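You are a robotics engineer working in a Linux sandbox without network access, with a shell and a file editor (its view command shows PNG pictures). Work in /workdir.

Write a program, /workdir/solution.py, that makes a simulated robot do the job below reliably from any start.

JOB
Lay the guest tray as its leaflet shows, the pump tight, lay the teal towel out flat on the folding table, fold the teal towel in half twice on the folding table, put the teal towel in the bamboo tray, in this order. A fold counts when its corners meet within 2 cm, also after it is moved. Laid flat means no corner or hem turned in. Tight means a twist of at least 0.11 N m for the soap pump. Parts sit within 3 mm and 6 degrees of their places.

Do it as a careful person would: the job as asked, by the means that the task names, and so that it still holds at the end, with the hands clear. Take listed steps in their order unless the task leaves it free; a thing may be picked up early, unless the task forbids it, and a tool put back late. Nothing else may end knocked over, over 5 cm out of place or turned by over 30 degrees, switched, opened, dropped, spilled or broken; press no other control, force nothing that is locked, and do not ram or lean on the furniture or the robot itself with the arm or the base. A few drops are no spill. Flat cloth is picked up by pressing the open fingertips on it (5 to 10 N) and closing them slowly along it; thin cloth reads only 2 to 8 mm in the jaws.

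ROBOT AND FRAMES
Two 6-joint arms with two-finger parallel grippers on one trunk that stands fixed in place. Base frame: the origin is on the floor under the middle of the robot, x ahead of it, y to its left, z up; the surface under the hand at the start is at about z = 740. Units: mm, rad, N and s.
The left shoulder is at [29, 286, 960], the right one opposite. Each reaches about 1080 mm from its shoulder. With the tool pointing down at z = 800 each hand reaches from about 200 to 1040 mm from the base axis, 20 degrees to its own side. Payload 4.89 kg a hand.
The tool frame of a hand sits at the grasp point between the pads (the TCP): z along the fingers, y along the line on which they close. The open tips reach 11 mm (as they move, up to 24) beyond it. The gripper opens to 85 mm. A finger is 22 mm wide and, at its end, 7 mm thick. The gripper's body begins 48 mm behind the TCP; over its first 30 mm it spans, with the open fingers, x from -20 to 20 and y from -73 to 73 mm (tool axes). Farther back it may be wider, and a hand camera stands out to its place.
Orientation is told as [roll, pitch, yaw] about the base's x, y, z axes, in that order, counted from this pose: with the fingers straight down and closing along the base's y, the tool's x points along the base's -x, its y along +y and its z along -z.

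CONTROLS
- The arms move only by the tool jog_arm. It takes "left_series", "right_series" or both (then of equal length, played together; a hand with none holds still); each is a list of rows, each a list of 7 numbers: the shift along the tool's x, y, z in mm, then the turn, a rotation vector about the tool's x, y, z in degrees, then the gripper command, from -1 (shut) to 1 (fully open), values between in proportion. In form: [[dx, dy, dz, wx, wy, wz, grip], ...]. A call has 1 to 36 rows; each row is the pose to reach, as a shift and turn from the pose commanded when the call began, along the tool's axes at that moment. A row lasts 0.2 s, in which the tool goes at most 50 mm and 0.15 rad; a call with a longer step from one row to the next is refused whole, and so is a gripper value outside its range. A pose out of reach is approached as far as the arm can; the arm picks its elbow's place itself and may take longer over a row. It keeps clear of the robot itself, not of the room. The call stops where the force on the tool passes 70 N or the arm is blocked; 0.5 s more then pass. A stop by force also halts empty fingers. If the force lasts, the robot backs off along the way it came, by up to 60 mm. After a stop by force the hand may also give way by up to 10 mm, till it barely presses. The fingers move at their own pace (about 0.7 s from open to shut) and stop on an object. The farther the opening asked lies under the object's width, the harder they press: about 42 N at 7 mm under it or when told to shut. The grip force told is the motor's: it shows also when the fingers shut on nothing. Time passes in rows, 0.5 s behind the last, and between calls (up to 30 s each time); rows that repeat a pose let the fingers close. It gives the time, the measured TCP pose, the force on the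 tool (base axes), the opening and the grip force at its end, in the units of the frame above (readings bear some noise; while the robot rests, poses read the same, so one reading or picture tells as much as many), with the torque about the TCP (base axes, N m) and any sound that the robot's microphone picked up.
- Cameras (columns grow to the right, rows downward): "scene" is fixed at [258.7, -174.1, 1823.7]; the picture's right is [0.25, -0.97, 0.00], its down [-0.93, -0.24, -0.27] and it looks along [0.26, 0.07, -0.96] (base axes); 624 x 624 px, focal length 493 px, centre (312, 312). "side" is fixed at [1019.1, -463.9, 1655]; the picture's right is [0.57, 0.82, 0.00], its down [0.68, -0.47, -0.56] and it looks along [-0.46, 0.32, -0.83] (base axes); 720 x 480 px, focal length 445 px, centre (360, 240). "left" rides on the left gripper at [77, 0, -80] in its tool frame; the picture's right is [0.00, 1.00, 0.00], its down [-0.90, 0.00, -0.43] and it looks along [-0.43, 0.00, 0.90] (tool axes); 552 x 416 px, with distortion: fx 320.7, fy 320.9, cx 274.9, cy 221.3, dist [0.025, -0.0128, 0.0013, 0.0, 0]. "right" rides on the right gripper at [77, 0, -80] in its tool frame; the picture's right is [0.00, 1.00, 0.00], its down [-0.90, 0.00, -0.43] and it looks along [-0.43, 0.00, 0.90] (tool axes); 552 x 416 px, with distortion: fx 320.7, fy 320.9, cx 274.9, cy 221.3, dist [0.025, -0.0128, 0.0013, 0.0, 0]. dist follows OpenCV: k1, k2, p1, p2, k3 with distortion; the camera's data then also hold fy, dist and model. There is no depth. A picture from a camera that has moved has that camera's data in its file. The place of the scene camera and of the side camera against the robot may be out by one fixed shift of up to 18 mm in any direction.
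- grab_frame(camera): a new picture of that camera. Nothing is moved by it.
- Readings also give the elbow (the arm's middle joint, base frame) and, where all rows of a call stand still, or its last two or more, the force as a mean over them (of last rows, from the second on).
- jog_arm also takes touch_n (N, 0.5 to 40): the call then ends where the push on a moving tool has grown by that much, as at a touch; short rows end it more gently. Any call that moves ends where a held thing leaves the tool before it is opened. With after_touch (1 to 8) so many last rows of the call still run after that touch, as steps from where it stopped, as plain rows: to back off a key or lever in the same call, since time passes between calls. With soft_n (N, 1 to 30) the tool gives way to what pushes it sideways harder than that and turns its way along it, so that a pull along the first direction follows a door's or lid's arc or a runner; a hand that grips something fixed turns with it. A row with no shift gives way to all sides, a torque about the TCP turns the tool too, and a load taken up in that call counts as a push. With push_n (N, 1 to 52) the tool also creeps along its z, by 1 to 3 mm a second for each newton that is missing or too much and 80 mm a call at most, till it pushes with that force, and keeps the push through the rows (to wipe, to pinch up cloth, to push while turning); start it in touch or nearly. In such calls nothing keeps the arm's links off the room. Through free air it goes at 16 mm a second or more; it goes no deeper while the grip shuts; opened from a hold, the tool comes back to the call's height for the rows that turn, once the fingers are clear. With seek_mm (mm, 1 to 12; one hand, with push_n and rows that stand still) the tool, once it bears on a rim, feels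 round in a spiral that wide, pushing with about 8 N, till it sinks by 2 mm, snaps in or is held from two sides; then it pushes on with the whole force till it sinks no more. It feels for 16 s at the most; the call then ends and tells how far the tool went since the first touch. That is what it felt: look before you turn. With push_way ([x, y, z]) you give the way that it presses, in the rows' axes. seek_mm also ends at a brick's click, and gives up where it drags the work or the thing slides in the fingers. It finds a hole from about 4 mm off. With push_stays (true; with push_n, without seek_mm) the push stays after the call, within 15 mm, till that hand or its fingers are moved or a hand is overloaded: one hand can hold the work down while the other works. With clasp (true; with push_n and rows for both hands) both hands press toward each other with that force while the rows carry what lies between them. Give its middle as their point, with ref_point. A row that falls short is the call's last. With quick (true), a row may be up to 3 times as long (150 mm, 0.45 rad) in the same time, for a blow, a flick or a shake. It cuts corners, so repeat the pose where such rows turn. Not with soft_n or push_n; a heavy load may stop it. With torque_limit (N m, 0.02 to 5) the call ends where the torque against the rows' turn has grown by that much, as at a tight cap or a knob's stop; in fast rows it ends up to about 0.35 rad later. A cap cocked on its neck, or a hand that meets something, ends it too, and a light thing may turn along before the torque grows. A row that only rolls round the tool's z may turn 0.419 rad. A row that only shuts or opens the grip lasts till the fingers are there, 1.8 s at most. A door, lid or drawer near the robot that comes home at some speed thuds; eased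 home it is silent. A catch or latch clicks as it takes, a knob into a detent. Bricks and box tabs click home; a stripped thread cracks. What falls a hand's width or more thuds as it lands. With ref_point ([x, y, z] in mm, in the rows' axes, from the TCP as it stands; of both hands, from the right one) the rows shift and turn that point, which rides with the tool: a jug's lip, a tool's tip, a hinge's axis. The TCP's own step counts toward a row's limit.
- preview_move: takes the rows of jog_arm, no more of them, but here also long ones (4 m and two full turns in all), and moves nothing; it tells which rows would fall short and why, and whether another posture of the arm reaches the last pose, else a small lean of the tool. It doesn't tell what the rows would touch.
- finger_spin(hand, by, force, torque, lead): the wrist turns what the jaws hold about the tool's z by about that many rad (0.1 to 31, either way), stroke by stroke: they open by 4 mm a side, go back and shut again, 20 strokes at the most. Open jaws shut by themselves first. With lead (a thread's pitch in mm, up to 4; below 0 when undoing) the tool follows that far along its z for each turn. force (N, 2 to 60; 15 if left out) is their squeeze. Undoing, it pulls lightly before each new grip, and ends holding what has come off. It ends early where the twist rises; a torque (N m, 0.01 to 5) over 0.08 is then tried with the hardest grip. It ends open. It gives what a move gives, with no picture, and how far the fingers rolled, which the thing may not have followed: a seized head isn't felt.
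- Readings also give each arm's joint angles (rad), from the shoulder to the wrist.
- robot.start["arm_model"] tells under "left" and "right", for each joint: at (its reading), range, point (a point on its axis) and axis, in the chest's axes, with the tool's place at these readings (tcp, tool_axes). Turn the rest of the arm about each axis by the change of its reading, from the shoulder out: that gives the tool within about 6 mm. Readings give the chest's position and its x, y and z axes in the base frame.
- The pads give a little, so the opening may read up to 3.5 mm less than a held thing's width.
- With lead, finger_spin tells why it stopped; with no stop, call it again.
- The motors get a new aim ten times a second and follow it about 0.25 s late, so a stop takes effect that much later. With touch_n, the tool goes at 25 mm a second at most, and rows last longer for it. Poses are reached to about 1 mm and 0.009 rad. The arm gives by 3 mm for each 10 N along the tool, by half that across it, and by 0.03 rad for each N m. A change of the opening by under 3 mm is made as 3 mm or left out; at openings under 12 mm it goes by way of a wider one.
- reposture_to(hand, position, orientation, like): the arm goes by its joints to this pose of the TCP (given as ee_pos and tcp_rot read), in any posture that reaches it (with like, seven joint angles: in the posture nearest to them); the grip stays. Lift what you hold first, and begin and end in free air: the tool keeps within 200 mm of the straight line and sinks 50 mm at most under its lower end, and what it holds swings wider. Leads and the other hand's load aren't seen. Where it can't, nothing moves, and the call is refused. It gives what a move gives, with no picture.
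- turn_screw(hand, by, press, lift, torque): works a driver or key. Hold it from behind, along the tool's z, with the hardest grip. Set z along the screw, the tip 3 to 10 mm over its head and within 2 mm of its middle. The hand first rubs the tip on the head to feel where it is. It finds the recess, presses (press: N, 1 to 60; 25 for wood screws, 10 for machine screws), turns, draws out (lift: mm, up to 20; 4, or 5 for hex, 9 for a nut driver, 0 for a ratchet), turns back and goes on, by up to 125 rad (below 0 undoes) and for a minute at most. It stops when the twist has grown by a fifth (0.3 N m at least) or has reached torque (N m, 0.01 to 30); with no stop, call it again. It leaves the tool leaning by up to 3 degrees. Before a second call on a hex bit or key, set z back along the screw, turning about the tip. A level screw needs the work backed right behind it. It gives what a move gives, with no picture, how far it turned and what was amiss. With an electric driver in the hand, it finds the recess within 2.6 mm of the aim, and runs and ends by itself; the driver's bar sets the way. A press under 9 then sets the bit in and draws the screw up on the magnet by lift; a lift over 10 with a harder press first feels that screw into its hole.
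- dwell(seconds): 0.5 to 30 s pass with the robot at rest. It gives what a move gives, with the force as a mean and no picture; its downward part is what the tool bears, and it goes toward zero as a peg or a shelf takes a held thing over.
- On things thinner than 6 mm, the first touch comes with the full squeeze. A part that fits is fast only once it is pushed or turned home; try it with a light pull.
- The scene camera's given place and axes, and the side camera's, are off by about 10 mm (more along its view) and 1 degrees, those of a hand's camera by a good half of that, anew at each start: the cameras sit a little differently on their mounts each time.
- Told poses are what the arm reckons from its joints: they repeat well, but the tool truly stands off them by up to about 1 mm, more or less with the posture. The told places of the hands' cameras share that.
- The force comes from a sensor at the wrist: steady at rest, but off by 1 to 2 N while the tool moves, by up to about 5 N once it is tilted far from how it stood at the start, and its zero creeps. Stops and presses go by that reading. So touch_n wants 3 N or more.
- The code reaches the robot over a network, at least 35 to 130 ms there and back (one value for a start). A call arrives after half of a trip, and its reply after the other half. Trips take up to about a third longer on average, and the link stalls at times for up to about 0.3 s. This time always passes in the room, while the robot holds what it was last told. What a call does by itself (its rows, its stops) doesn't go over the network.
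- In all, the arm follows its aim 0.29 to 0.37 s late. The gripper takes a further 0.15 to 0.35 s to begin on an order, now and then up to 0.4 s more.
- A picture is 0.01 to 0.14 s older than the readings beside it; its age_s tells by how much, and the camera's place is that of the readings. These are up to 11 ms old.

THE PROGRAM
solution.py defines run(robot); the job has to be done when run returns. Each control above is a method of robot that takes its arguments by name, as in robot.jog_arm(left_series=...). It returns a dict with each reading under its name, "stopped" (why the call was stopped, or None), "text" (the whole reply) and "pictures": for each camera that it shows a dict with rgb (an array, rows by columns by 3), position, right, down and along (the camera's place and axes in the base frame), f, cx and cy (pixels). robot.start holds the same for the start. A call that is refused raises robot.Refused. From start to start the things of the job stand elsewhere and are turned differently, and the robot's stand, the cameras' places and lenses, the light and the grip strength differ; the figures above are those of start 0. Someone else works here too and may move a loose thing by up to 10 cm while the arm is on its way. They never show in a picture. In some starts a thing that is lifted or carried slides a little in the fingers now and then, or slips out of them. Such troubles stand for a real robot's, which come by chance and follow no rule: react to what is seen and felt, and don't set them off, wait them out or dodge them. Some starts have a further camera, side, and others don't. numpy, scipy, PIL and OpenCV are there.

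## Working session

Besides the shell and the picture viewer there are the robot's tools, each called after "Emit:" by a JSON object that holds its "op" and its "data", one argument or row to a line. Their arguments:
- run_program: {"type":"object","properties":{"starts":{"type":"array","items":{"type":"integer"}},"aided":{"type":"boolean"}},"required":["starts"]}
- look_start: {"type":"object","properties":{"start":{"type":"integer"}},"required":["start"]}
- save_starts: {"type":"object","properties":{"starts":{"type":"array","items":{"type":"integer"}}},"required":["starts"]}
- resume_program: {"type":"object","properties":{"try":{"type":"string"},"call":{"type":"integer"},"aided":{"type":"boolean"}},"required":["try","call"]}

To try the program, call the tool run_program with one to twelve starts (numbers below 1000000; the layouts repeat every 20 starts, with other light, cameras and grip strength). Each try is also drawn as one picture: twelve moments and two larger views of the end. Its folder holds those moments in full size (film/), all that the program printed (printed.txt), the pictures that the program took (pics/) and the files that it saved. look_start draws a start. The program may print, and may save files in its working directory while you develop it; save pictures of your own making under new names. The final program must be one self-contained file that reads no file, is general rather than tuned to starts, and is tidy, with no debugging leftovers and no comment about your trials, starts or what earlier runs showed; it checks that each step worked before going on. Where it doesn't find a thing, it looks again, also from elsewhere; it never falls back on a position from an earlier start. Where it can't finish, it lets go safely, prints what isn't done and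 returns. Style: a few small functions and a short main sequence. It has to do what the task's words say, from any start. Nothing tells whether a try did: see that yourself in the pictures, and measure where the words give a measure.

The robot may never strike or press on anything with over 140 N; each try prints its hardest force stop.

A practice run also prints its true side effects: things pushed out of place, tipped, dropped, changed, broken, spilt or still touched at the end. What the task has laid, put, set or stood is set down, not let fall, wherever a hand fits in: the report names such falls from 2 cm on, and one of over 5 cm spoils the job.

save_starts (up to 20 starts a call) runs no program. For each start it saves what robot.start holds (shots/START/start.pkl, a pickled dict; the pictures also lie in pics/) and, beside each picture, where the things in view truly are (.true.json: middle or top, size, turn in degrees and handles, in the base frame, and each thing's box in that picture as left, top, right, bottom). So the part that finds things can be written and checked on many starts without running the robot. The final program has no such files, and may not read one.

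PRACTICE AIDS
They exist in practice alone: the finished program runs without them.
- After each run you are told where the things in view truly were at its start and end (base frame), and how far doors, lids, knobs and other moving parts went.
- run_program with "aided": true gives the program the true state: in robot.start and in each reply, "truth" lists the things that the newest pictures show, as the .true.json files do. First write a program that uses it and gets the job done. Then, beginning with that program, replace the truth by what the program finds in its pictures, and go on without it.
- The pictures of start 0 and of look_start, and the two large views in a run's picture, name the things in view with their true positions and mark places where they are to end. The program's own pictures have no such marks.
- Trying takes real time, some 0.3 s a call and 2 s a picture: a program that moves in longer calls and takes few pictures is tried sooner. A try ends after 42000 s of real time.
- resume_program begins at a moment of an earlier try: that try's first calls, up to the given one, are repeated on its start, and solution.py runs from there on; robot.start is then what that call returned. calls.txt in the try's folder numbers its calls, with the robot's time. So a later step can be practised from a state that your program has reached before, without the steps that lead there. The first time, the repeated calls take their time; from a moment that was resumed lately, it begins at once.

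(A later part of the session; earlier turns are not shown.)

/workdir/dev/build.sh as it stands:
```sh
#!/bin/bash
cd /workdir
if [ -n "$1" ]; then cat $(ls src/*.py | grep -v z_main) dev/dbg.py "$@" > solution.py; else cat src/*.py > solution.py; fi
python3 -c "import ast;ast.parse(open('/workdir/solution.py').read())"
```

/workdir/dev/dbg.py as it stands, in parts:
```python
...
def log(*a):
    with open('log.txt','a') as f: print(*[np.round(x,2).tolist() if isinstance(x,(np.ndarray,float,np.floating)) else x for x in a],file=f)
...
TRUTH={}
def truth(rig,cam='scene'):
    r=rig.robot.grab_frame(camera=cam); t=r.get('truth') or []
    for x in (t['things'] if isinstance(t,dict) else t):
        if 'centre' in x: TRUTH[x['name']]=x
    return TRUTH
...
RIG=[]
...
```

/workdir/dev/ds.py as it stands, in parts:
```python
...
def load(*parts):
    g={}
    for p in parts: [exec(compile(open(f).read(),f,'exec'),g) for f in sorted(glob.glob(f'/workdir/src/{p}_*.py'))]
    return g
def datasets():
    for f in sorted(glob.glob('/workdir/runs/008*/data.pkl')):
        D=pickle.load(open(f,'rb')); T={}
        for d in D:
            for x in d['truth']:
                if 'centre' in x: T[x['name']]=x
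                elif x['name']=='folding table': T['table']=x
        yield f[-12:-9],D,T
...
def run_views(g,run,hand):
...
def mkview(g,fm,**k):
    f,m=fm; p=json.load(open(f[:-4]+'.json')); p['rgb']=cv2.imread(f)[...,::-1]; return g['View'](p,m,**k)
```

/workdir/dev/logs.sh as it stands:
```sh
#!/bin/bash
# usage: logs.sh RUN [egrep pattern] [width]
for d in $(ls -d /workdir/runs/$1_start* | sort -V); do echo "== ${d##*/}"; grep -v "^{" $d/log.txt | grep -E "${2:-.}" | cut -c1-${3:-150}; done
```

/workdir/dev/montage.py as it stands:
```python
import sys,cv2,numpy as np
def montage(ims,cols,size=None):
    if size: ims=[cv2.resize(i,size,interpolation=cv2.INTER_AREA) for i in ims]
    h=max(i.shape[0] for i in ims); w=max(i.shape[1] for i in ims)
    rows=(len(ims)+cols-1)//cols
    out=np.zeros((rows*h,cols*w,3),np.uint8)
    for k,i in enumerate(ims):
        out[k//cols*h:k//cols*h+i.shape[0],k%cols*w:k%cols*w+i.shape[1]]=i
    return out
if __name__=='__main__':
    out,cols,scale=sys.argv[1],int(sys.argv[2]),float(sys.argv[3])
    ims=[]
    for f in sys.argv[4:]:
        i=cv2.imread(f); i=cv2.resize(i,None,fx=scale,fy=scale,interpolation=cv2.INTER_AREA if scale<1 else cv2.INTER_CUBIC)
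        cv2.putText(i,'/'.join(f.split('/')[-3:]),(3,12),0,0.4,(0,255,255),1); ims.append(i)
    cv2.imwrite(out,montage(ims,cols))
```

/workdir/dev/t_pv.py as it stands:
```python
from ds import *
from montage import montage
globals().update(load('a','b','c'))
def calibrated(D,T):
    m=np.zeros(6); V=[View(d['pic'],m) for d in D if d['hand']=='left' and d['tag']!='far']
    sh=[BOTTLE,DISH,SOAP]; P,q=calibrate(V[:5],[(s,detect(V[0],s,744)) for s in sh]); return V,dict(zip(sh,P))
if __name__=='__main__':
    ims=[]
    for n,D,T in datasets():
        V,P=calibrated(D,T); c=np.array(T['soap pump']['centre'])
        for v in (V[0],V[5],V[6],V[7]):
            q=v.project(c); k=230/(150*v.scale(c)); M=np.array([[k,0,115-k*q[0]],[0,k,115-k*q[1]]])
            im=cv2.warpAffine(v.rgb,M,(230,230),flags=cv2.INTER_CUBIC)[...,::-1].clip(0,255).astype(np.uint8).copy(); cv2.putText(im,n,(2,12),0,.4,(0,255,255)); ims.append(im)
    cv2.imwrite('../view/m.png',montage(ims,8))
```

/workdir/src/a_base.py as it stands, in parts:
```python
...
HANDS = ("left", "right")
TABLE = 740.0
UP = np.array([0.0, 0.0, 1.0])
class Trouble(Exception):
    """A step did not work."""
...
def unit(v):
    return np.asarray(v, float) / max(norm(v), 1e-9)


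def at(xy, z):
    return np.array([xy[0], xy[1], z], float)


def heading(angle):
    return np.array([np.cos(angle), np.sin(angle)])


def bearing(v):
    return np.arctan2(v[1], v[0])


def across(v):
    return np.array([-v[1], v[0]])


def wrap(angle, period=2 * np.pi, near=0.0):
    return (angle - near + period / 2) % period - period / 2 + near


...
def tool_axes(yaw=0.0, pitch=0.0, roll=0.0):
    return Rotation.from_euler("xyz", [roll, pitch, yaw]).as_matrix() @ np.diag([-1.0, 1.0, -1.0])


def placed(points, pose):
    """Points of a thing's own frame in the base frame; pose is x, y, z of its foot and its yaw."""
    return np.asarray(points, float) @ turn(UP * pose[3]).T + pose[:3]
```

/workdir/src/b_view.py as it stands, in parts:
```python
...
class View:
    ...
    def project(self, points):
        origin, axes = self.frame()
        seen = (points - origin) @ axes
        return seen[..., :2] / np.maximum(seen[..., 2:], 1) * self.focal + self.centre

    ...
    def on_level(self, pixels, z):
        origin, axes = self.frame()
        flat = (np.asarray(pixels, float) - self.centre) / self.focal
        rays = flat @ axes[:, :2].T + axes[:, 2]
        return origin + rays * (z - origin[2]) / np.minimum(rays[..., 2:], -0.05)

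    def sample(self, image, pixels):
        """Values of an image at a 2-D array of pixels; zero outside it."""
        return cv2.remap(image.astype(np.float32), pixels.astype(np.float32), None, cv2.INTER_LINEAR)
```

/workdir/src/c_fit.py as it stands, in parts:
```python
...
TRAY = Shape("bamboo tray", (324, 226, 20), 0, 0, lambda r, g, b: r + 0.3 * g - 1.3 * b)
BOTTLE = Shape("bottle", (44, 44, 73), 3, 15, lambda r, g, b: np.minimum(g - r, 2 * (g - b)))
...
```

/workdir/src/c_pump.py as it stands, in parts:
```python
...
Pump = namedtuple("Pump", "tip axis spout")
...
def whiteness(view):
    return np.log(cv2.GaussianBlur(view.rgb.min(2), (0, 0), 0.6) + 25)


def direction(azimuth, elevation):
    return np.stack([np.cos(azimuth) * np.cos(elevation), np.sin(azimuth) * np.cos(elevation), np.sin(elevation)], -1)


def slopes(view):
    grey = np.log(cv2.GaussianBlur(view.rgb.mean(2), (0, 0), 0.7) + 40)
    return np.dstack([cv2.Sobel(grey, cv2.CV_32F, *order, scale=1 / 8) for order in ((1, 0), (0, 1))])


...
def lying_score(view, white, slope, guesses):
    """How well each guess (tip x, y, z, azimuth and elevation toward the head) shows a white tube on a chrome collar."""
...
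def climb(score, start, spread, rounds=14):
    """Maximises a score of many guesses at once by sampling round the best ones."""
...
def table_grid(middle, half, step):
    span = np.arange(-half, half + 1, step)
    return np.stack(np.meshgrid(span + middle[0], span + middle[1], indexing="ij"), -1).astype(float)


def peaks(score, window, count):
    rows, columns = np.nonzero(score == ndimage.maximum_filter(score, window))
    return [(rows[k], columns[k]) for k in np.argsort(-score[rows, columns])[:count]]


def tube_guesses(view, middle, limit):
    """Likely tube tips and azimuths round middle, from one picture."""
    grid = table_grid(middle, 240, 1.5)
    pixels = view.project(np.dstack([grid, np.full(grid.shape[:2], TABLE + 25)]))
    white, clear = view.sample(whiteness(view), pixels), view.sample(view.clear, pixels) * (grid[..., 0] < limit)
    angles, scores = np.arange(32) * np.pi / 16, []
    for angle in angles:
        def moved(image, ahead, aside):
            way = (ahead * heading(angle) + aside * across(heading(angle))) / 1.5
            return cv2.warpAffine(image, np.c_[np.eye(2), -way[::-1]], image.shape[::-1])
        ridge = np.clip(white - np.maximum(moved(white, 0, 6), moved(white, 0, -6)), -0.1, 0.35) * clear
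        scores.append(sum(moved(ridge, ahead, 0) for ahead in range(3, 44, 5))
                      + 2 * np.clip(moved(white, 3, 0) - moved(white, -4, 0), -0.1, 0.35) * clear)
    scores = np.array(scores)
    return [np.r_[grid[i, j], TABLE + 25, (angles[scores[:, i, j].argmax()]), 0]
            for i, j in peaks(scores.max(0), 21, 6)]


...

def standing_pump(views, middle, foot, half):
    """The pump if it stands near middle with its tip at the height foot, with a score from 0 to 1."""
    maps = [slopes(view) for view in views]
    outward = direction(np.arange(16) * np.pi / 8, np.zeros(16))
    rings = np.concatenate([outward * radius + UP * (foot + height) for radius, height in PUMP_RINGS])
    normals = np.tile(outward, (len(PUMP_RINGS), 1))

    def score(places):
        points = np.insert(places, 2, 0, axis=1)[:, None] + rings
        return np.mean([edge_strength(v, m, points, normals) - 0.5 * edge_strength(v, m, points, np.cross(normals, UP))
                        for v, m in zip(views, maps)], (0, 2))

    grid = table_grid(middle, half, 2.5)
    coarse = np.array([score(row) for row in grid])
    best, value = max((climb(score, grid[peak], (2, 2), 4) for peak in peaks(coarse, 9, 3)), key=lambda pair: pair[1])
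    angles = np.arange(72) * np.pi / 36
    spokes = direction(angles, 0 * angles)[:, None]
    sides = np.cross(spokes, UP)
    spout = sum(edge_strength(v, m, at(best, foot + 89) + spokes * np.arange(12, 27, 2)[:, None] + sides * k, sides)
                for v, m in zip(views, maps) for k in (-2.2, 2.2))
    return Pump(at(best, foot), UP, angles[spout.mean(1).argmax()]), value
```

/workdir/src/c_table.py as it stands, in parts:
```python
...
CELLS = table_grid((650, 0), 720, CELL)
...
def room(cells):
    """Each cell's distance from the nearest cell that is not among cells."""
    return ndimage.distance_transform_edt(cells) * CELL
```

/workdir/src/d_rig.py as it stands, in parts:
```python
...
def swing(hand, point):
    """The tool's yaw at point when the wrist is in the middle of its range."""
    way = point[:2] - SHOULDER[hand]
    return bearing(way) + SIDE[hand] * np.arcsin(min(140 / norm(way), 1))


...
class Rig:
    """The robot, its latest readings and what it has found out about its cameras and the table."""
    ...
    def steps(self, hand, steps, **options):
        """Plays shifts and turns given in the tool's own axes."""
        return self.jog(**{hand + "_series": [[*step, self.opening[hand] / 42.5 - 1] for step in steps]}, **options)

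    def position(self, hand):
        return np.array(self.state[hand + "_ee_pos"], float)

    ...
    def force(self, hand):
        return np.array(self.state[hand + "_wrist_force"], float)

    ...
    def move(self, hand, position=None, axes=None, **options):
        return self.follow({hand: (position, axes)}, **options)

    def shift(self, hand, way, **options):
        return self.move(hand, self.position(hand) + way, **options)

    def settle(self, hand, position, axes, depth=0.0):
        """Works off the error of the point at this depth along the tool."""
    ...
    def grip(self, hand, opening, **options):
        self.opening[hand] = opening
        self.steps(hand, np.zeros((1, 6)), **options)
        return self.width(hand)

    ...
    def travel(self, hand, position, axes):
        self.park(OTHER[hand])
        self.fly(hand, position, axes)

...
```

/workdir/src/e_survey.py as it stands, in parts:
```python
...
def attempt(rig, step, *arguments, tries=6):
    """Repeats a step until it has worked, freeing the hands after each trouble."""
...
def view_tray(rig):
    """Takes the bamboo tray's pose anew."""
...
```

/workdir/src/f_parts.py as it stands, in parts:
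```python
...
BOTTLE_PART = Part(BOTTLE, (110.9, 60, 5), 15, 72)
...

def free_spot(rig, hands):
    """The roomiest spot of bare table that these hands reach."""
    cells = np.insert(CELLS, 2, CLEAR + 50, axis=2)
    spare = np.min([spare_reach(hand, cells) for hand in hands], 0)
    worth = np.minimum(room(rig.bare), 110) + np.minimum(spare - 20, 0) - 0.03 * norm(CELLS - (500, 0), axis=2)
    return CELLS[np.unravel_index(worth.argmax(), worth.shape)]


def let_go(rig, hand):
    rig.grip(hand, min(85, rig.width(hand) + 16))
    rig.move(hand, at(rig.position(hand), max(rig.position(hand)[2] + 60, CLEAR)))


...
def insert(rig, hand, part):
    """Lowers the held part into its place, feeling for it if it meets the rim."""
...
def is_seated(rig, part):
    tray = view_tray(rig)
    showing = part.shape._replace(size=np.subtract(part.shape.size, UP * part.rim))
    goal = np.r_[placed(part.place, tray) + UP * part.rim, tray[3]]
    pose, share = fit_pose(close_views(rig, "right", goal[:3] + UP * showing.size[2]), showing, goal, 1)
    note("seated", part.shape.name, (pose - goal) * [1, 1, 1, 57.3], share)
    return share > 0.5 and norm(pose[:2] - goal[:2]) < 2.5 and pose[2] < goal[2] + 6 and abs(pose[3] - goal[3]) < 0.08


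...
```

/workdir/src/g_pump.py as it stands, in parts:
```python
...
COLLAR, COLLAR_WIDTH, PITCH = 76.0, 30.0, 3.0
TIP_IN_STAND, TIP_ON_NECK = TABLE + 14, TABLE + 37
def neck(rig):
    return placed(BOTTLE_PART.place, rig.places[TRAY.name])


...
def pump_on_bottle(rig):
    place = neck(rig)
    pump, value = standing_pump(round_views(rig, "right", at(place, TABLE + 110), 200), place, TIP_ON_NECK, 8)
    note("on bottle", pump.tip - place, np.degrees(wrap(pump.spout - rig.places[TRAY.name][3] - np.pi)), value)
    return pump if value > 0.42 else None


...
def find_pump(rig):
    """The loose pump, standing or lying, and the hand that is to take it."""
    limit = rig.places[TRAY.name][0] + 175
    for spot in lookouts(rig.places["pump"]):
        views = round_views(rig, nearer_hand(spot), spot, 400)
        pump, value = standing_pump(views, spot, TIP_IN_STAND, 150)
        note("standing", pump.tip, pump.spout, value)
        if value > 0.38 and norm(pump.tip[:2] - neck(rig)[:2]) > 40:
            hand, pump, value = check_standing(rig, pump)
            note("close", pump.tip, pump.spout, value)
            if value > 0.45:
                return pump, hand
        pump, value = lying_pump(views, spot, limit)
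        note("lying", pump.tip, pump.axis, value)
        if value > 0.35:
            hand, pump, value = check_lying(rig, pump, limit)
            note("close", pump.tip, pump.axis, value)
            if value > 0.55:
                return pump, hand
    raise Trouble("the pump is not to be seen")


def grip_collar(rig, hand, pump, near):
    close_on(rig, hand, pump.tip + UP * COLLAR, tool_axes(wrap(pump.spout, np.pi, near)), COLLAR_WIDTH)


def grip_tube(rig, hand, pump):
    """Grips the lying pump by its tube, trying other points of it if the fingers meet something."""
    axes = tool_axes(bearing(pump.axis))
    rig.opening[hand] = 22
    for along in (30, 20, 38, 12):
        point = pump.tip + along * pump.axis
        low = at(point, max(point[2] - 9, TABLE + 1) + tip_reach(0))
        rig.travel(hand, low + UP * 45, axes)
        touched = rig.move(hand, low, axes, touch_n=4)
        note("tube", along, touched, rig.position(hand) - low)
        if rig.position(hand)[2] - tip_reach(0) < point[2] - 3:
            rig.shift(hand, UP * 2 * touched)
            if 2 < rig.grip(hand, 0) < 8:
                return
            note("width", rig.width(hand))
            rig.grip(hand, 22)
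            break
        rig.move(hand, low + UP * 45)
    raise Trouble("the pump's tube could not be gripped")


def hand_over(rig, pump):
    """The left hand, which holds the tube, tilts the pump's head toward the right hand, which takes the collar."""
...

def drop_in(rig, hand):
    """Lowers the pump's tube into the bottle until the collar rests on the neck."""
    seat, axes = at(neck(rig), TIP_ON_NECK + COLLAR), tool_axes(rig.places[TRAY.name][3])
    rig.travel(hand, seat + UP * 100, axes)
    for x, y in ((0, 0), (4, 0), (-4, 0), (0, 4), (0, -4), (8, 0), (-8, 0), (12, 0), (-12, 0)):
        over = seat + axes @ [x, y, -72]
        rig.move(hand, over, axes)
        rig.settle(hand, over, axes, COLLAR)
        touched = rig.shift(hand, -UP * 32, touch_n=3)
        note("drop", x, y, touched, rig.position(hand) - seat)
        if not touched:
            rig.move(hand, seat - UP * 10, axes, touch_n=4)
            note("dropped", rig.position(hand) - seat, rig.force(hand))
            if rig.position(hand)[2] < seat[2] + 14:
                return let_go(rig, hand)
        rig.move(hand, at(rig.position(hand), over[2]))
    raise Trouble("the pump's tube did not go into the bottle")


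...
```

View /workdir/view/m.png

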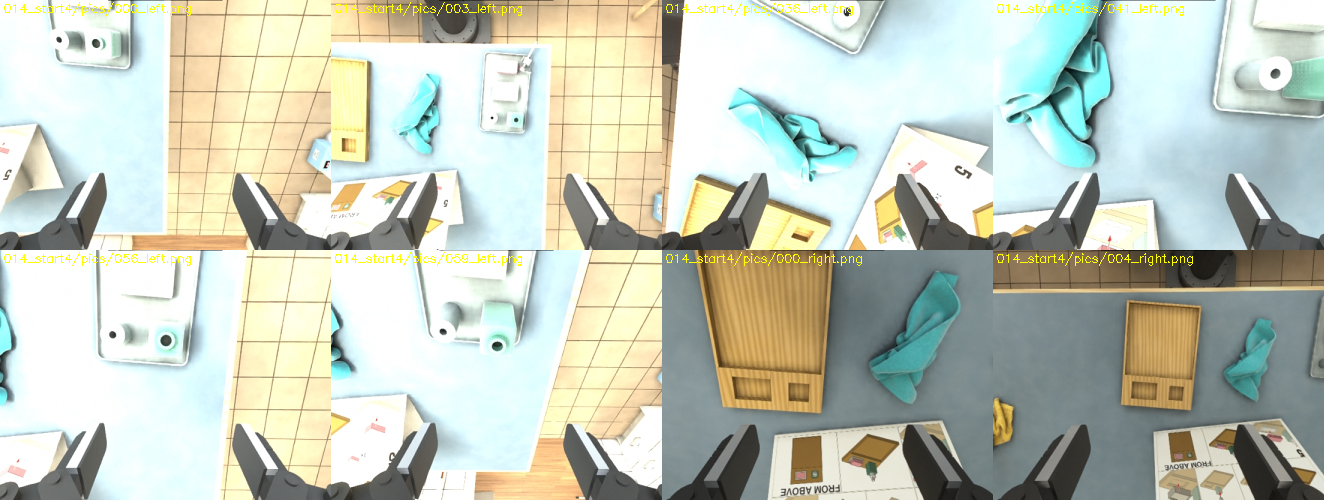

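```bash
cd /workdir
python3 - <<'E'
p='src/c_pump.py'; s=open(p).read()
i=s.index('def tube_guesses'); j=s.index('def standing_pump')
s=s[:i]+'''def tube_ends(view, middle, limit):
    """The pixels of both ends of whatever looks most like the white tube round middle."""
    grid = table_grid(middle, 240, 1.5)
    pixels = view.project(np.insert(grid, 2, TABLE + 25, axis=2))
    white, clear = view.sample(whiteness(view), pixels), view.sample(view.clear, pixels) * (grid[..., 0] < limit)
    angles, scores = np.arange(32) * np.pi / 16, []
    for angle in angles:
        def moved(image, ahead, aside):
            way = (ahead * heading(angle) + aside * across(heading(angle))) / 1.5
            return cv2.warpAffine(image, np.c_[np.eye(2), -way[::-1]], image.shape[::-1])
        ridge = np.clip(white - np.maximum(moved(white, 0, 6), moved(white, 0, -6)), -0.1, 0.35) * clear
        scores.append(sum(moved(ridge, ahead, 0) for ahead in range(3, 44, 5))
                      + 2 * np.clip(moved(white, 3, 0) - moved(white, -4, 0), -0.1, 0.35) * clear)
    scores = np.array(scores)
    ends = [[at(grid[i, j] + length * heading(angles[scores[:, i, j].argmax()]), TABLE + 25) for length in (0, 50)]
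            for i, j in peaks(scores.max(0), 21, 6)]
    return view.project(np.array(ends + [pair[::-1] for pair in ends]))


def tube_guesses(view, ends):
    """The ways in which a tube can lie so that the picture shows it between these two pixels."""
    guesses = []
    for low, high in product(range(3, 70, 4), range(12, 50, 6)):
        tip = view.on_level(ends[0], TABLE + low)
        axis = unit(view.on_level(ends[1], TABLE + high) - tip)
        guesses.append(np.r_[tip, bearing(axis), np.arcsin(axis[2])])
    return np.array(guesses)


def lying_pump(views, middle, limit):
    """The pump if it lies near middle, no farther ahead than limit, with a score from 0 to 1."""
    maps = [(view, whiteness(view), slopes(view)) for view in views]

    def score(guesses):
        heights = guesses[:, 2:3] + np.sin(guesses[:, 4:]) * (0, 61, 88) - TABLE
        senseless = np.maximum((1, 13, 6) - heights, heights - (90, 50, 60)).clip(0).sum(1) + (guesses[:, 0] - limit).clip(0)
        return np.mean([lying_score(*each, guesses) for each in maps], 0) - senseless / 15

    groups = [tube_guesses(view, ends) for view in views for ends in tube_ends(view, middle, limit)]
    found = [climb(score, group[score(group).argmax()], (4, 4, 6, 0.08, 0.12), 2) for group in groups]
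    found = [climb(score, guess, (3, 3, 5, 0.06, 0.12)) for guess, _ in sorted(found, key=lambda pair: -pair[1])[:4]]
    best, value = max(found, key=lambda pair: pair[1])
    return Pump(best[:3], direction(*best[3:]), None), value


'''+s[j:]
open(p,'w').write(s)
E
cat > dev/t_pump2.py <<'E'
from ds import *
import time
g=load('a','b','c'); globals().update(g)
from t_pv import calibrated
def show(tag,V,mid,tr=None,lim=900):
    t=time.time(); p,v=lying_pump(V,np.array(mid,float),lim)
    print(tag,'%.2f'%v,np.round(p.tip),p.axis,'%.1fs'%(time.time()-t), '' if tr is None else (np.round(p.tip+47*p.axis-tr['centre']),tr['tilt']))
for run,sets in (('013_start0',[((85,87,90),(483,228)),((92,95,97),(460,230))]),('013_start5',[((126,128,131),(432,211)),((133,135,138),(450,295))]),
    ('014_start4',[((132,135,137),(490,290))]),('014_start9',[((91,94,96),(440,370)),((99,101,105),(490,300))]),('014_start5',[((96,100,102),(450,290))])):
    P=run_views(g,run,'left')
    for ids,mid in sets: show(run+str(ids),[mkview(g,P[i]) for i in ids],mid)
for n,D,T in datasets():
    V,P=calibrated(D,T); show(n+'far',V[:3],T['soap dish']['centre'],T['soap pump'])
E
cd dev; python3 t_pump2.py
```

```text
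013_start0(85, 87, 90) 0.33 [456. 189. 742.] [0.02 0.8  0.6 ] 3.6s 
013_start0(92, 95, 97) 0.40 [457. 187. 741.] [-0.01  0.81  0.59] 3.6s 
013_start5(126, 128, 131) 0.79 [464. 252. 742.] [-0.34  0.78  0.53] 3.5s 
013_start5(133, 135, 138) 0.92 [462. 252. 751.] [-0.29  0.87  0.41] 3.4s 
014_start4(132, 135, 137) 0.27 [358. 380. 767.] [ 0.86 -0.51 -0.  ] 3.5s 
014_start9(91, 94, 96) 0.97 [494. 337. 791.] [-0.11 -0.89 -0.45] 3.7s 
014_start9(99, 101, 105) 0.97 [492. 337. 793.] [-0.09 -0.88 -0.47] 3.6s 
014_start5(96, 100, 102) 0.90 [461. 252. 756.] [-0.26  0.97 -0.  ] 3.7s 
101far 0.60 [437. 305. 782.] [ 0.69  0.64 -0.33] 3.7s (array([ 4., -7., -3.]), 111)
103far 0.64 [613.  91. 743.] [-0.79  0.37  0.5 ] 3.6s (array([15.,  9., 16.]), 90)
104far 0.56 [364. 371. 748.] [ 0.77 -0.5   0.39] 3.7s (array([ 11., -22.,   3.]), 104)
105far 0.77 [461. 252. 750.] [-0.25  0.96  0.08] 3.4s (array([9., 3., 2.]), 90)
106far 0.27 [347. 131. 752.] [0.63 0.67 0.39] 3.6s (array([ -86., -141.,  -30.]), 0)
109far 0.91 [492. 338. 791.] [-0.12 -0.88 -0.45] 3.5s (array([-10.,   2.,  -1.]), 118)
110far 0.51 [314. 309. 787.] [ 0.91  0.16 -0.38] 3.5s (array([-1., -9.,  1.]), 110)
112far 0.19 [397. 436. 745.] [ 0.08 -0.97  0.23] 3.6s (array([-211.,   55.,  -45.]), 0)
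113far 0.50 [454. 305. 754.] [-0.08 -0.97  0.23] 3.7s (array([  3., -44.,  14.]), 90)
114far 0.90 [573. 270. 761.] [-0.98  0.14 -0.12] 3.7s (array([ 3.,  6., -8.]), 92)
116far 0.88 [317. 305. 765.] [0.96 0.06 0.27] 3.5s (array([-4., -8.,  8.]), 104)
117far 0.83 [403. 204. 782.] [-0.33  0.86 -0.39] 3.5s (array([ 7.,  1., -5.]), 111)
```

```bash
cd /workdir; python3 - <<'E'
p='src/g_pump.py'; s=open(p).read()
s=s.replace('''    return placed(BOTTLE_PART.place, rig.places[TRAY.name])
''','''    return rig.places[BOTTLE.name][:3]
''')
s=s.replace('''    for along in (30, 20, 38, 12):''','''    for along in (30, 20, 38, 11):''').replace("< point[2] - 3:","< point[2] - 4.5:").replace("rig.shift(hand, UP * 2 * touched)","rig.shift(hand, UP * touched)")
i=s.index('def drop_in')
s=s[:i]+'''def screwing_axes(rig, hand):
    return tool_axes(swing(hand, neck(rig)) + np.pi / 2)


def drop_in(rig, hand):
    """Lowers the pump's tube into the bottle."""
    seat, axes = at(neck(rig), TIP_ON_NECK + COLLAR), screwing_axes(rig, hand)
    rig.travel(hand, seat + UP * 100, axes)
    for x, y in ((0, 0), (4, 0), (-4, 0), (0, 4), (0, -4), (8, 0), (-8, 0), (12, 0), (-12, 0)):
        over = seat + axes @ [x, y, -72]
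        rig.move(hand, over, axes)
        rig.settle(hand, over, axes, COLLAR)
        touched = rig.shift(hand, -UP * 32, touch_n=3)
        note("drop", x, y, touched, rig.position(hand) - seat)
        if not touched:
            return
        rig.move(hand, at(rig.position(hand), over[2]))
    raise Trouble("the pump's tube did not go into the bottle")


def seat_collar(rig, hand):
    """Lowers the collar onto the neck and feels for the start of the thread."""
    seat = at(neck(rig), TIP_ON_NECK + COLLAR)
    if not rig.move(hand, seat + UP * 14, touch_n=4):
        rig.settle(hand, seat + UP * 14, rig.axes(hand))
        rig.shift(hand, -UP * 28, touch_n=4)
    note("dropped", rig.position(hand) - seat, rig.force(hand))
    rig.steps(hand, np.zeros((3, 6)), push_n=8, seek_mm=3)
    note("sought", rig.position(hand) - seat, rig.force(hand), (rig.state["stopped"] or "")[30:60])


def twist(rig, hand, angle):
    """Turns the held collar clockwise; tells whether it became tight."""
    goal, rest = rig.yaw(hand) - angle, rig.state[hand + "_ft_torque"][2]
    for _ in range(4):
        degrees = np.degrees(rig.yaw(hand) - goal)
        turns = np.linspace(0, degrees, int(abs(degrees) / 10) + 2)[1:]
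        if not rig.steps(hand, np.outer(turns, [0, 0, 0, 0, 0, 1]), torque_limit=0.2, push_n=5):
            break
        note("twist", np.degrees(rig.yaw(hand) - goal), rig.state[hand + "_ft_torque"], rest)
        if abs(rig.state[hand + "_ft_torque"][2] - rest) > 0.14:
            return True
    return False


def screw_tight(rig, hand):
    """Turns the collar half a turn at a time until it is tight."""
    start, axes, turned = at(rig.position(hand), TIP_ON_NECK + COLLAR), rig.axes(hand), 0
    for _ in range(7):
        yaw = rig.yaw(hand)
        tight = twist(rig, hand, np.pi)
        turned += yaw - rig.yaw(hand)
        note("stroke", np.degrees(turned), rig.position(hand) - start, rig.state[hand + "_ft_torque"], rig.force(hand), tight)
        if tight:
            return let_go(rig, hand)
        rig.grip(hand, 85)
        rig.move(hand, start - UP * turned * PITCH / (2 * np.pi), axes)
        rig.settle(hand, start - UP * turned * PITCH / (2 * np.pi), axes)
        rig.grip(hand, 0)
    let_go(rig, hand)
    raise Trouble("the pump does not get tight")


def mount_pump(rig):
    pump, hand = find_pump(rig)
    rig.places["pump"] = pump.tip
    if pump.spout is None:
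        grip_tube(rig, hand, pump)
        hand_over(rig, pump)
        hand = "right"
    else:
        grip_collar(rig, hand, pump, 0)
        rig.shift(hand, UP * 110)
    drop_in(rig, hand)
    seat_collar(rig, hand)
    screw_tight(rig, hand)
    pump_on_bottle(rig)
'''
s=s.replace("    limit = rig.places[TRAY.name][0] + 175\n","    limit = far_limit(rig)\n")
open(p,'w').write(s)
p='src/f_parts.py'; s=open(p).read()
s=s.replace('''def free_spot(rig, hands):''','''def far_limit(rig):
    """How far ahead the table is free of the leaflet."""
    return rig.places[TRAY.name][0] + 175


def free_spot(rig, hands):''')
s=s.replace('''np.minimum(spare - 20, 0) - 0.03 * norm(CELLS - (500, 0), axis=2)''','''np.minimum(spare - 20, 0) - 0.5 * (CELLS[..., 0] - far_limit(rig) + 110).clip(0)''').replace("np.minimum(room(rig.bare), 110)","room(rig.bare) - 0.03 * abs(CELLS[..., 1])")
s=s.replace('''    note("seated", part.shape.name, (pose - goal) * [1, 1, 1, 57.3], share)
''','''    note("seated", part.shape.name, (pose - goal) * [1, 1, 1, 57.3], share)
    rig.places[part.shape.name] = (pose + goal) / 2 - np.r_[UP * part.rim, 0]
''')
open(p,'w').write(s)
E
cat >> dev/dbg.py <<'E'
_note=note
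def note(*a):
    _note(*a)
    if a[0] in ('stroke','dropped') or (a[0]=='sought' and len(a)>3):
        rig=RIG[0]; h=min(HANDS,key=lambda h:rig.position(h)[2]); truth(rig,h); t=TRUTH['soap pump']; b=TRUTH['square soap bottle']
        log('       pump',np.round(np.array(t['centre'][:2])+8.5*heading(np.radians(t['yaw']+90))-b['centre'][:2],0),'yaw',wrap(t['yaw']-b['yaw'],360),'tilt',t['tilt'],t['foot_top_z'],'bottle',b['centre'],np.round(rig.position(h)[:2]-b['centre'][:2],1))
E
cat > dev/e1.py <<'E'
def run(robot):
    rig=Rig(robot); N=('bamboo tray','square soap bottle','soap pump','soap dish','guest soap')
    try:
        attempt(rig,survey,tries=2)
        view_tray(rig)
        attempt(rig,lay_part,BOTTLE_PART,tries=3)
        attempt(rig,mount_pump,tries=1)
        note('DONE')
    except Trouble as t: note('FAILED',t)
E
sed -i 's/for spot in lookouts(rig.places\["pump"\]):/for spot in lookouts(rig.places["pump"])[:LOOKS]:/' src/g_pump.py; echo "LOOKS=2" >> dev/dbg.py
dev/build.sh dev/e1.py
```

```text
(no output)
```

Emit:
{"op": "run_program", "data": {
  "starts": [0,1,3,7,5,9],
  "aided": true
}}

```text
start 0: the program ran to its end; ended at 265 s after 136 calls; force stops 0; side effects: none; picture: runs/015_start0/film.png
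truly, at the start (base frame, mm): bamboo tray middle [556.0, -456.0, 750.0], turned -100.0 degrees; square soap bottle middle [571.0, 256.0, 788.0], turned -95.0 degrees; soap dish middle [483.0, 228.0, 757.0], turned -95.0 degrees; guest soap middle [406.0, 235.0, 755.0], turned -95.0 degrees; soap pump middle [556.0, 187.0, 801.0], turned -95.0 degrees; teal towel middle [594.0, -110.0, 764.0], its own corners [[611.0, -95.0, 743.0], [705.0, -64.0, 754.0], [593.0, -188.0, 782.0], [456.0, -43.0, 743.0]], 24% lying open; folding table top [740.0, -330.0, 740.0], turned -90.0 degrees; bamboo tray top [511.0, -448.0, 745.0], turned -100.0 degrees; soap things tray middle [488.0, 228.0, 773.0], turned -95.0 degrees; guest tray leaflet middle [886.0, -125.0, 873.0], turned -100.0 degrees
truly, at the end (base frame, mm): bamboo tray middle [556.0, -456.0, 750.0], turned -100.0 degrees; square soap bottle middle [676.0, -416.0, 789.0], turned -98.0 degrees; soap dish middle [483.0, 228.0, 757.0], turned -95.0 degrees; guest soap middle [406.0, 235.0, 755.0], turned -95.0 degrees; soap pump middle [675.0, -425.0, 818.0], turned -10.0 degrees; teal towel middle [594.0, -110.0, 764.0], its own corners [[611.0, -95.0, 743.0], [705.0, -64.0, 754.0], [593.0, -188.0, 782.0], [456.0, -43.0, 743.0]], 24% lying open; folding table top [740.0, -330.0, 740.0], turned -90.0 degrees; bamboo tray top [511.0, -448.0, 745.0], turned -100.0 degrees; guest tray leaflet middle [886.0, -125.0, 873.0], turned -100.0 degrees

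start 1: the program ran to its end; ended at 193 s after 102 calls; force stops 0; side effects: none; picture: runs/015_start1/film.png
truly, at the start (base frame, mm): bamboo tray middle [641.0, -248.0, 750.0], turned -90.0 degrees; square soap bottle middle [674.0, 443.0, 788.0], turned -90.0 degrees; soap dish middle [589.0, 408.0, 757.0], turned -90.0 degrees; guest soap middle [512.0, 407.0, 755.0], turned -90.0 degrees; soap pump middle [465.0, 342.0, 769.0], turned 43.0 degrees; teal towel middle [681.0, 30.0, 764.0], its own corners [[700.0, 43.0, 743.0], [793.0, 69.0, 751.0], [671.0, -39.0, 763.0], [541.0, 83.0, 743.0]], 23% lying open; folding table top [840.0, -180.0, 740.0], turned -90.0 degrees; bamboo tray top [595.0, -248.0, 745.0], turned -90.0 degrees; soap things tray middle [594.0, 408.0, 773.0], turned -90.0 degrees
truly, at the end (base frame, mm): bamboo tray middle [641.0, -248.0, 750.0], turned -90.0 degrees; square soap bottle middle [752.0, -189.0, 789.0], turned -91.0 degrees; soap dish middle [589.0, 408.0, 757.0], turned -90.0 degrees; guest soap middle [512.0, 407.0, 755.0], turned -90.0 degrees; soap pump middle [441.0, 334.0, 756.0], turned -79.0 degrees; teal towel middle [681.0, 30.0, 764.0], its own corners [[700.0, 43.0, 743.0], [793.0, 69.0, 751.0], [671.0, -39.0, 763.0], [541.0, 83.0, 743.0]], 23% lying open; folding table top [840.0, -180.0, 740.0], turned -90.0 degrees; bamboo tray top [595.0, -248.0, 745.0], turned -90.0 degrees; soap things tray middle [594.0, 408.0, 773.0], turned -90.0 degrees

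start 3: the program ran to its end; ended at 164 s after 80 calls; force stops 0; side effects: none; picture: runs/015_start3/film.png
truly, at the start (base frame, mm): bamboo tray middle [552.0, -538.0, 750.0], turned -103.0 degrees; square soap bottle middle [579.0, 249.0, 788.0], turned -88.0 degrees; soap dish middle [495.0, 212.0, 757.0], turned -88.0 degrees; guest soap middle [418.0, 209.0, 755.0], turned -88.0 degrees; soap pump middle [561.0, 100.0, 751.0], turned -106.0 degrees; teal towel middle [532.0, -57.0, 761.0], its own corners [[549.0, -54.0, 743.0], [646.0, -55.0, 751.0], [513.0, -11.0, 774.0], [406.0, 32.0, 743.0]], 25% lying open; folding table top [740.0, -380.0, 740.0], turned -90.0 degrees; bamboo tray top [507.0, -527.0, 745.0], turned -103.0 degrees; soap things tray middle [500.0, 212.0, 773.0], turned -88.0 degrees
truly, at the end (base frame, mm): bamboo tray middle [552.0, -538.0, 750.0], turned -103.0 degrees; square soap bottle middle [674.0, -505.0, 789.0], turned -103.0 degrees; soap dish middle [495.0, 212.0, 757.0], turned -88.0 degrees; guest soap middle [418.0, 209.0, 755.0], turned -88.0 degrees; soap pump middle [561.0, 97.0, 758.0], turned -144.0 degrees; teal towel middle [532.0, -57.0, 761.0], its own corners [[549.0, -54.0, 743.0], [646.0, -55.0, 751.0], [513.0, -11.0, 774.0], [406.0, 32.0, 743.0]], 25% lying open; folding table top [740.0, -380.0, 740.0], turned -90.0 degrees; bamboo tray top [507.0, -527.0, 745.0], turned -103.0 degrees; soap things tray middle [500.0, 212.0, 773.0], turned -88.0 degrees

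start 7: the program ran to its end; ended at 275 s after 150 calls; force stops 0; side effects: none; picture: runs/015_start7/film.png
truly, at the start (base frame, mm): bamboo tray middle [614.0, -280.0, 750.0], turned -68.0 degrees; square soap bottle middle [618.0, 335.0, 788.0], turned -89.0 degrees; soap dish middle [534.0, 298.0, 757.0], turned -89.0 degrees; guest soap middle [457.0, 296.0, 755.0], turned -89.0 degrees; soap pump middle [612.0, 265.0, 801.0], turned -89.0 degrees; teal towel middle [600.0, 35.0, 762.0], its own corners [[620.0, 43.0, 743.0], [718.0, 52.0, 752.0], [549.0, 69.0, 784.0], [472.0, 116.0, 743.0]], 23% lying open; folding table top [790.0, -280.0, 740.0], turned -90.0 degrees; bamboo tray top [572.0, -297.0, 745.0], turned -68.0 degrees; soap things tray middle [539.0, 298.0, 773.0], turned -89.0 degrees; guest tray leaflet middle [958.0, -87.0, 873.0], turned -84.0 degrees
truly, at the end (base frame, mm): bamboo tray middle [615.0, -280.0, 750.0], turned -69.0 degrees; square soap bottle middle [696.0, -183.0, 789.0], turned -66.0 degrees; soap dish middle [534.0, 298.0, 757.0], turned -89.0 degrees; guest soap middle [457.0, 296.0, 755.0], turned -89.0 degrees; soap pump middle [692.0, -191.0, 818.0], turned -28.0 degrees; teal towel middle [600.0, 35.0, 762.0], its own corners [[620.0, 43.0, 743.0], [718.0, 52.0, 752.0], [549.0, 69.0, 784.0], [472.0, 116.0, 743.0]], 23% lying open; folding table top [790.0, -280.0, 740.0], turned -90.0 degrees; bamboo tray top [572.0, -297.0, 745.0], turned -69.0 degrees; guest tray leaflet middle [958.0, -87.0, 873.0], turned -84.0 degrees

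start 5: the program ran to its end; ended at 171 s after 85 calls; force stops 0; side effects: none; picture: runs/015_start5/film.png
truly, at the start (base frame, mm): bamboo tray middle [512.0, -409.0, 750.0], turned -72.0 degrees; square soap bottle middle [516.0, 247.0, 788.0], turned -89.0 degrees; soap dish middle [432.0, 211.0, 757.0], turned -89.0 degrees; guest soap middle [355.0, 209.0, 755.0], turned -89.0 degrees; soap pump middle [440.0, 295.0, 752.0], turned -165.0 degrees; teal towel middle [503.0, -156.0, 763.0], its own corners [[525.0, -144.0, 743.0], [618.0, -119.0, 754.0], [506.0, -240.0, 768.0], [369.0, -94.0, 743.0]], 24% lying open; folding table top [690.0, -380.0, 740.0], turned -90.0 degrees; bamboo tray top [469.0, -423.0, 745.0], turned -72.0 degrees; soap things tray middle [437.0, 211.0, 773.0], turned -89.0 degrees; guest tray leaflet middle [879.0, -168.0, 873.0], turned -81.0 degrees
truly, at the end (base frame, mm): bamboo tray middle [512.0, -409.0, 750.0], turned -72.0 degrees; square soap bottle middle [600.0, -318.0, 789.0], turned -72.0 degrees; soap dish middle [432.0, 211.0, 757.0], turned -89.0 degrees; guest soap middle [355.0, 209.0, 755.0], turned -89.0 degrees; soap pump middle [440.0, 295.0, 751.0], turned -165.0 degrees; teal towel middle [503.0, -156.0, 763.0], its own corners [[525.0, -144.0, 743.0], [618.0, -119.0, 754.0], [506.0, -240.0, 768.0], [369.0, -94.0, 743.0]], 24% lying open; folding table top [690.0, -380.0, 740.0], turned -90.0 degrees; bamboo tray top [469.0, -423.0, 745.0], turned -72.0 degrees; soap things tray middle [437.0, 211.0, 773.0], turned -89.0 degrees

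start 9: the program ran to its end; ended at 189 s after 93 calls; force stops 0; side effects: none; picture: runs/015_start9/film.png
truly, at the start (base frame, mm): bamboo tray middle [488.0, -331.0, 750.0], turned -79.0 degrees; square soap bottle middle [525.0, 402.0, 788.0], turned -93.0 degrees; soap dish middle [439.0, 372.0, 757.0], turned -93.0 degrees; guest soap middle [362.0, 375.0, 755.0], turned -93.0 degrees; soap pump middle [496.0, 294.0, 771.0], turned -126.0 degrees; teal towel middle [495.0, 67.0, 762.0], its own corners [[514.0, 72.0, 743.0], [614.0, 75.0, 754.0], [448.0, 101.0, 784.0], [375.0, 160.0, 743.0]], 23% lying open; folding table top [690.0, -230.0, 740.0], turned -90.0 degrees; bamboo tray top [443.0, -339.0, 745.0], turned -79.0 degrees; soap things tray middle [444.0, 371.0, 773.0], turned -93.0 degrees; guest tray leaflet middle [846.0, -35.0, 873.0], turned -86.0 degrees
truly, at the end (base frame, mm): bamboo tray middle [488.0, -331.0, 750.0], turned -79.0 degrees; square soap bottle middle [586.0, -252.0, 789.0], turned -80.0 degrees; soap dish middle [439.0, 372.0, 757.0], turned -93.0 degrees; guest soap middle [362.0, 375.0, 755.0], turned -93.0 degrees; soap pump middle [347.0, -39.0, 752.0], turned 13.0 degrees; teal towel middle [495.0, 67.0, 762.0], its own corners [[514.0, 72.0, 743.0], [614.0, 75.0, 754.0], [448.0, 101.0, 784.0], [375.0, 160.0, 743.0]], 23% lying open; folding table top [690.0, -230.0, 740.0], turned -90.0 degrees; bamboo tray top [443.0, -339.0, 745.0], turned -79.0 degrees; guest tray leaflet middle [846.0, -35.0, 873.0], turned -86.0 degrees
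```

```bash
cd /workdir; dev/logs.sh 015 "drop|sought|stroke|pump|twist|trouble|tube|on bottle" 135
```

```text
== 015_start0
 148.7 drop 0 0 False [0.63, -0.56, 40.3]
 154.7 dropped [0.73, 0.04, 2.8] [0.5, -0.5, 0.3]
       pump [-0.0, -1.0] yaw 87.0 tilt 3 [780.0, 876.0] bottle [676.0, -416.0, 789.0] [0.2, 0.1]
 172.2 sought [0.63, -2.06, -1.9] [-0.1, 3.7, 9.1] 
       pump [0.0, -1.0] yaw 90.0 tilt 1 [777.0, 872.0] bottle [676.0, -417.0, 789.0] [0.1, -1.0]
 176.9 stroke 180.88 [-0.1, -0.5, -3.6] [0.17, -0.12, 0.04] [0.9, 1.9, 4.4] False
       pump [-0.0, 1.0] yaw -89.0 tilt 0 [776.0, 870.0] bottle [676.0, -418.0, 789.0] [0.0, -0.5]
 192.8 stroke 361.02 [0.2, 0.4, -2.9] [0.25, -0.09, 0.03] [1.6, 1.6, 3.8] False
       pump [0.0, -1.0] yaw 91.0 tilt 1 [774.0, 869.0] bottle [676.0, -418.0, 789.0] [0.3, 0.4]
 212.5 stroke 541.22 [-0.1, 0.2, -3.9] [0.1, -0.18, 0.03] [1.7, 1.8, 2.9] False
       pump [-0.0, -0.0] yaw -89.0 tilt 1 [773.0, 867.0] bottle [676.0, -418.0, 789.0] [0.0, 0.2]
 232.2 twist 0.03 [0.01, 0.04, 0.05] 0.0
 233.1 stroke 721.12 [0.3, 1.1, -5.9] [0.0, 0.1, 0.02] [-0.5, 0.3, 4.8] False
       pump [0.0, -1.0] yaw 92.0 tilt 0 [771.0, 865.0] bottle [676.0, -417.0, 789.0] [0.4, 0.1]
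 249.6 twist 166.42 [0.07, 0.02, -0.18] 0.02
 249.6 stroke 734.7 [-0.5, 0.1, -6.1] [0.07, 0.02, -0.18] [-0.9, -1.8, 1.5] True
       pump [0.0, -1.0] yaw 88.0 tilt 0 [771.0, 865.0] bottle [676.0, -416.0, 789.0] [-0.4, -1.9]
 264.4 on bottle [-0.05, -0.26, 31.27] 90.38 0.51
== 015_start1
 184.2 tube 30 False [0.08, 0.55, -0.42]
 188.3 trouble mount_pump stopped in row 6 (left hand): the held thing left the tool; the commanded pose is now the measured one
== 015_start3
  84.2 sought [-1.68, -0.54, 4.0] stopped in row 3 (right hand): it sank and bears again, or is held from two sides; the commanded pose
 156.0 tube 30 False [-0.12, 0.5, -0.63]
 159.7 trouble mount_pump stopped in row 4 (left hand): the held thing left the tool; the commanded pose is now the measured one
== 015_start5
 149.8 tube 30 True [-0.03, 0.01, 5.82]
 155.3 tube 20 True [0.25, 0.0, 5.38]
 160.8 tube 38 True [0.33, -0.06, 5.8]
 165.8 tube 11 True [0.91, 0.14, 24.47]
 166.7 trouble mount_pump the pump's tube could not be gripped
 171.1 FAILED the pump's tube could not be gripped
== 015_start7
 161.0 drop 0 0 False [-0.15, 0.29, 39.4]
 163.9 dropped [0.05, 0.09, 4.5] [-0.3, 0.5, 0.9]
       pump [1.0, 1.0] yaw 37.0 tilt 2 [780.0, 876.0] bottle [696.0, -183.0, 789.0] [-0.2, 0.5]
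 181.2 sought [0.95, 0.69, 1.4] [-3.5, -1.6, 9.0] 
       pump [0.0, 0.0] yaw 39.0 tilt 9 [778.0, 878.0] bottle [697.0, -183.0, 789.0] [-0.3, 1.1]
 185.7 stroke 181.0 [-0.1, 0.6, -2.8] [-0.08, 0.09, 0.02] [-1.6, -1.4, 3.5] False
       pump [0.0, 0.0] yaw -137.0 tilt 0 [776.0, 870.0] bottle [696.0, -183.0, 789.0] [0.6, 1.7]
 204.5 stroke 361.08 [-0.7, -1.1, -2.7] [0.03, 0.2, 0.0] [-3.0, -1.0, 5.3] False
       pump [-0.0, 1.0] yaw 43.0 tilt 1 [774.0, 869.0] bottle [697.0, -182.0, 789.0] [-1.0, -1.0]
 221.1 stroke 541.1 [-0.5, -0.8, -4.7] [-0.07, 0.12, 0.01] [-2.6, -2.4, 3.8] False
       pump [0.0, 0.0] yaw -137.0 tilt 1 [773.0, 867.0] bottle [697.0, -182.0, 789.0] [-0.8, -0.7]
 239.3 twist 3.07 [-0.06, -0.02, -0.09] -0.02
 240.2 stroke 720.67 [-1.6, -1.3, -6.2] [0.02, 0.03, 0.1] [-1.5, 0.1, 4.4] False
       pump [0.0, -0.0] yaw 48.0 tilt 0 [771.0, 866.0] bottle [696.0, -183.0, 789.0] [-0.9, -0.2]
 255.9 twist 169.29 [-0.02, -0.18, -0.21] -0.01
 255.9 stroke 731.38 [0.4, 0.0, -6.0] [-0.02, -0.18, -0.21] [-1.5, 0.3, 1.3] True
       pump [-0.0, -0.0] yaw 38.0 tilt 0 [771.0, 865.0] bottle [696.0, -183.0, 789.0] [1.1, 1.1]
 274.4 on bottle [-0.56, -0.38, 31.21] 38.6 0.54
== 015_start9
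 157.9 tube 30 False [0.56, -0.16, 0.48]
 183.5 trouble mount_pump stopped in row 8 (right hand): the held thing left the tool; the commanded pose is now the measured one
```

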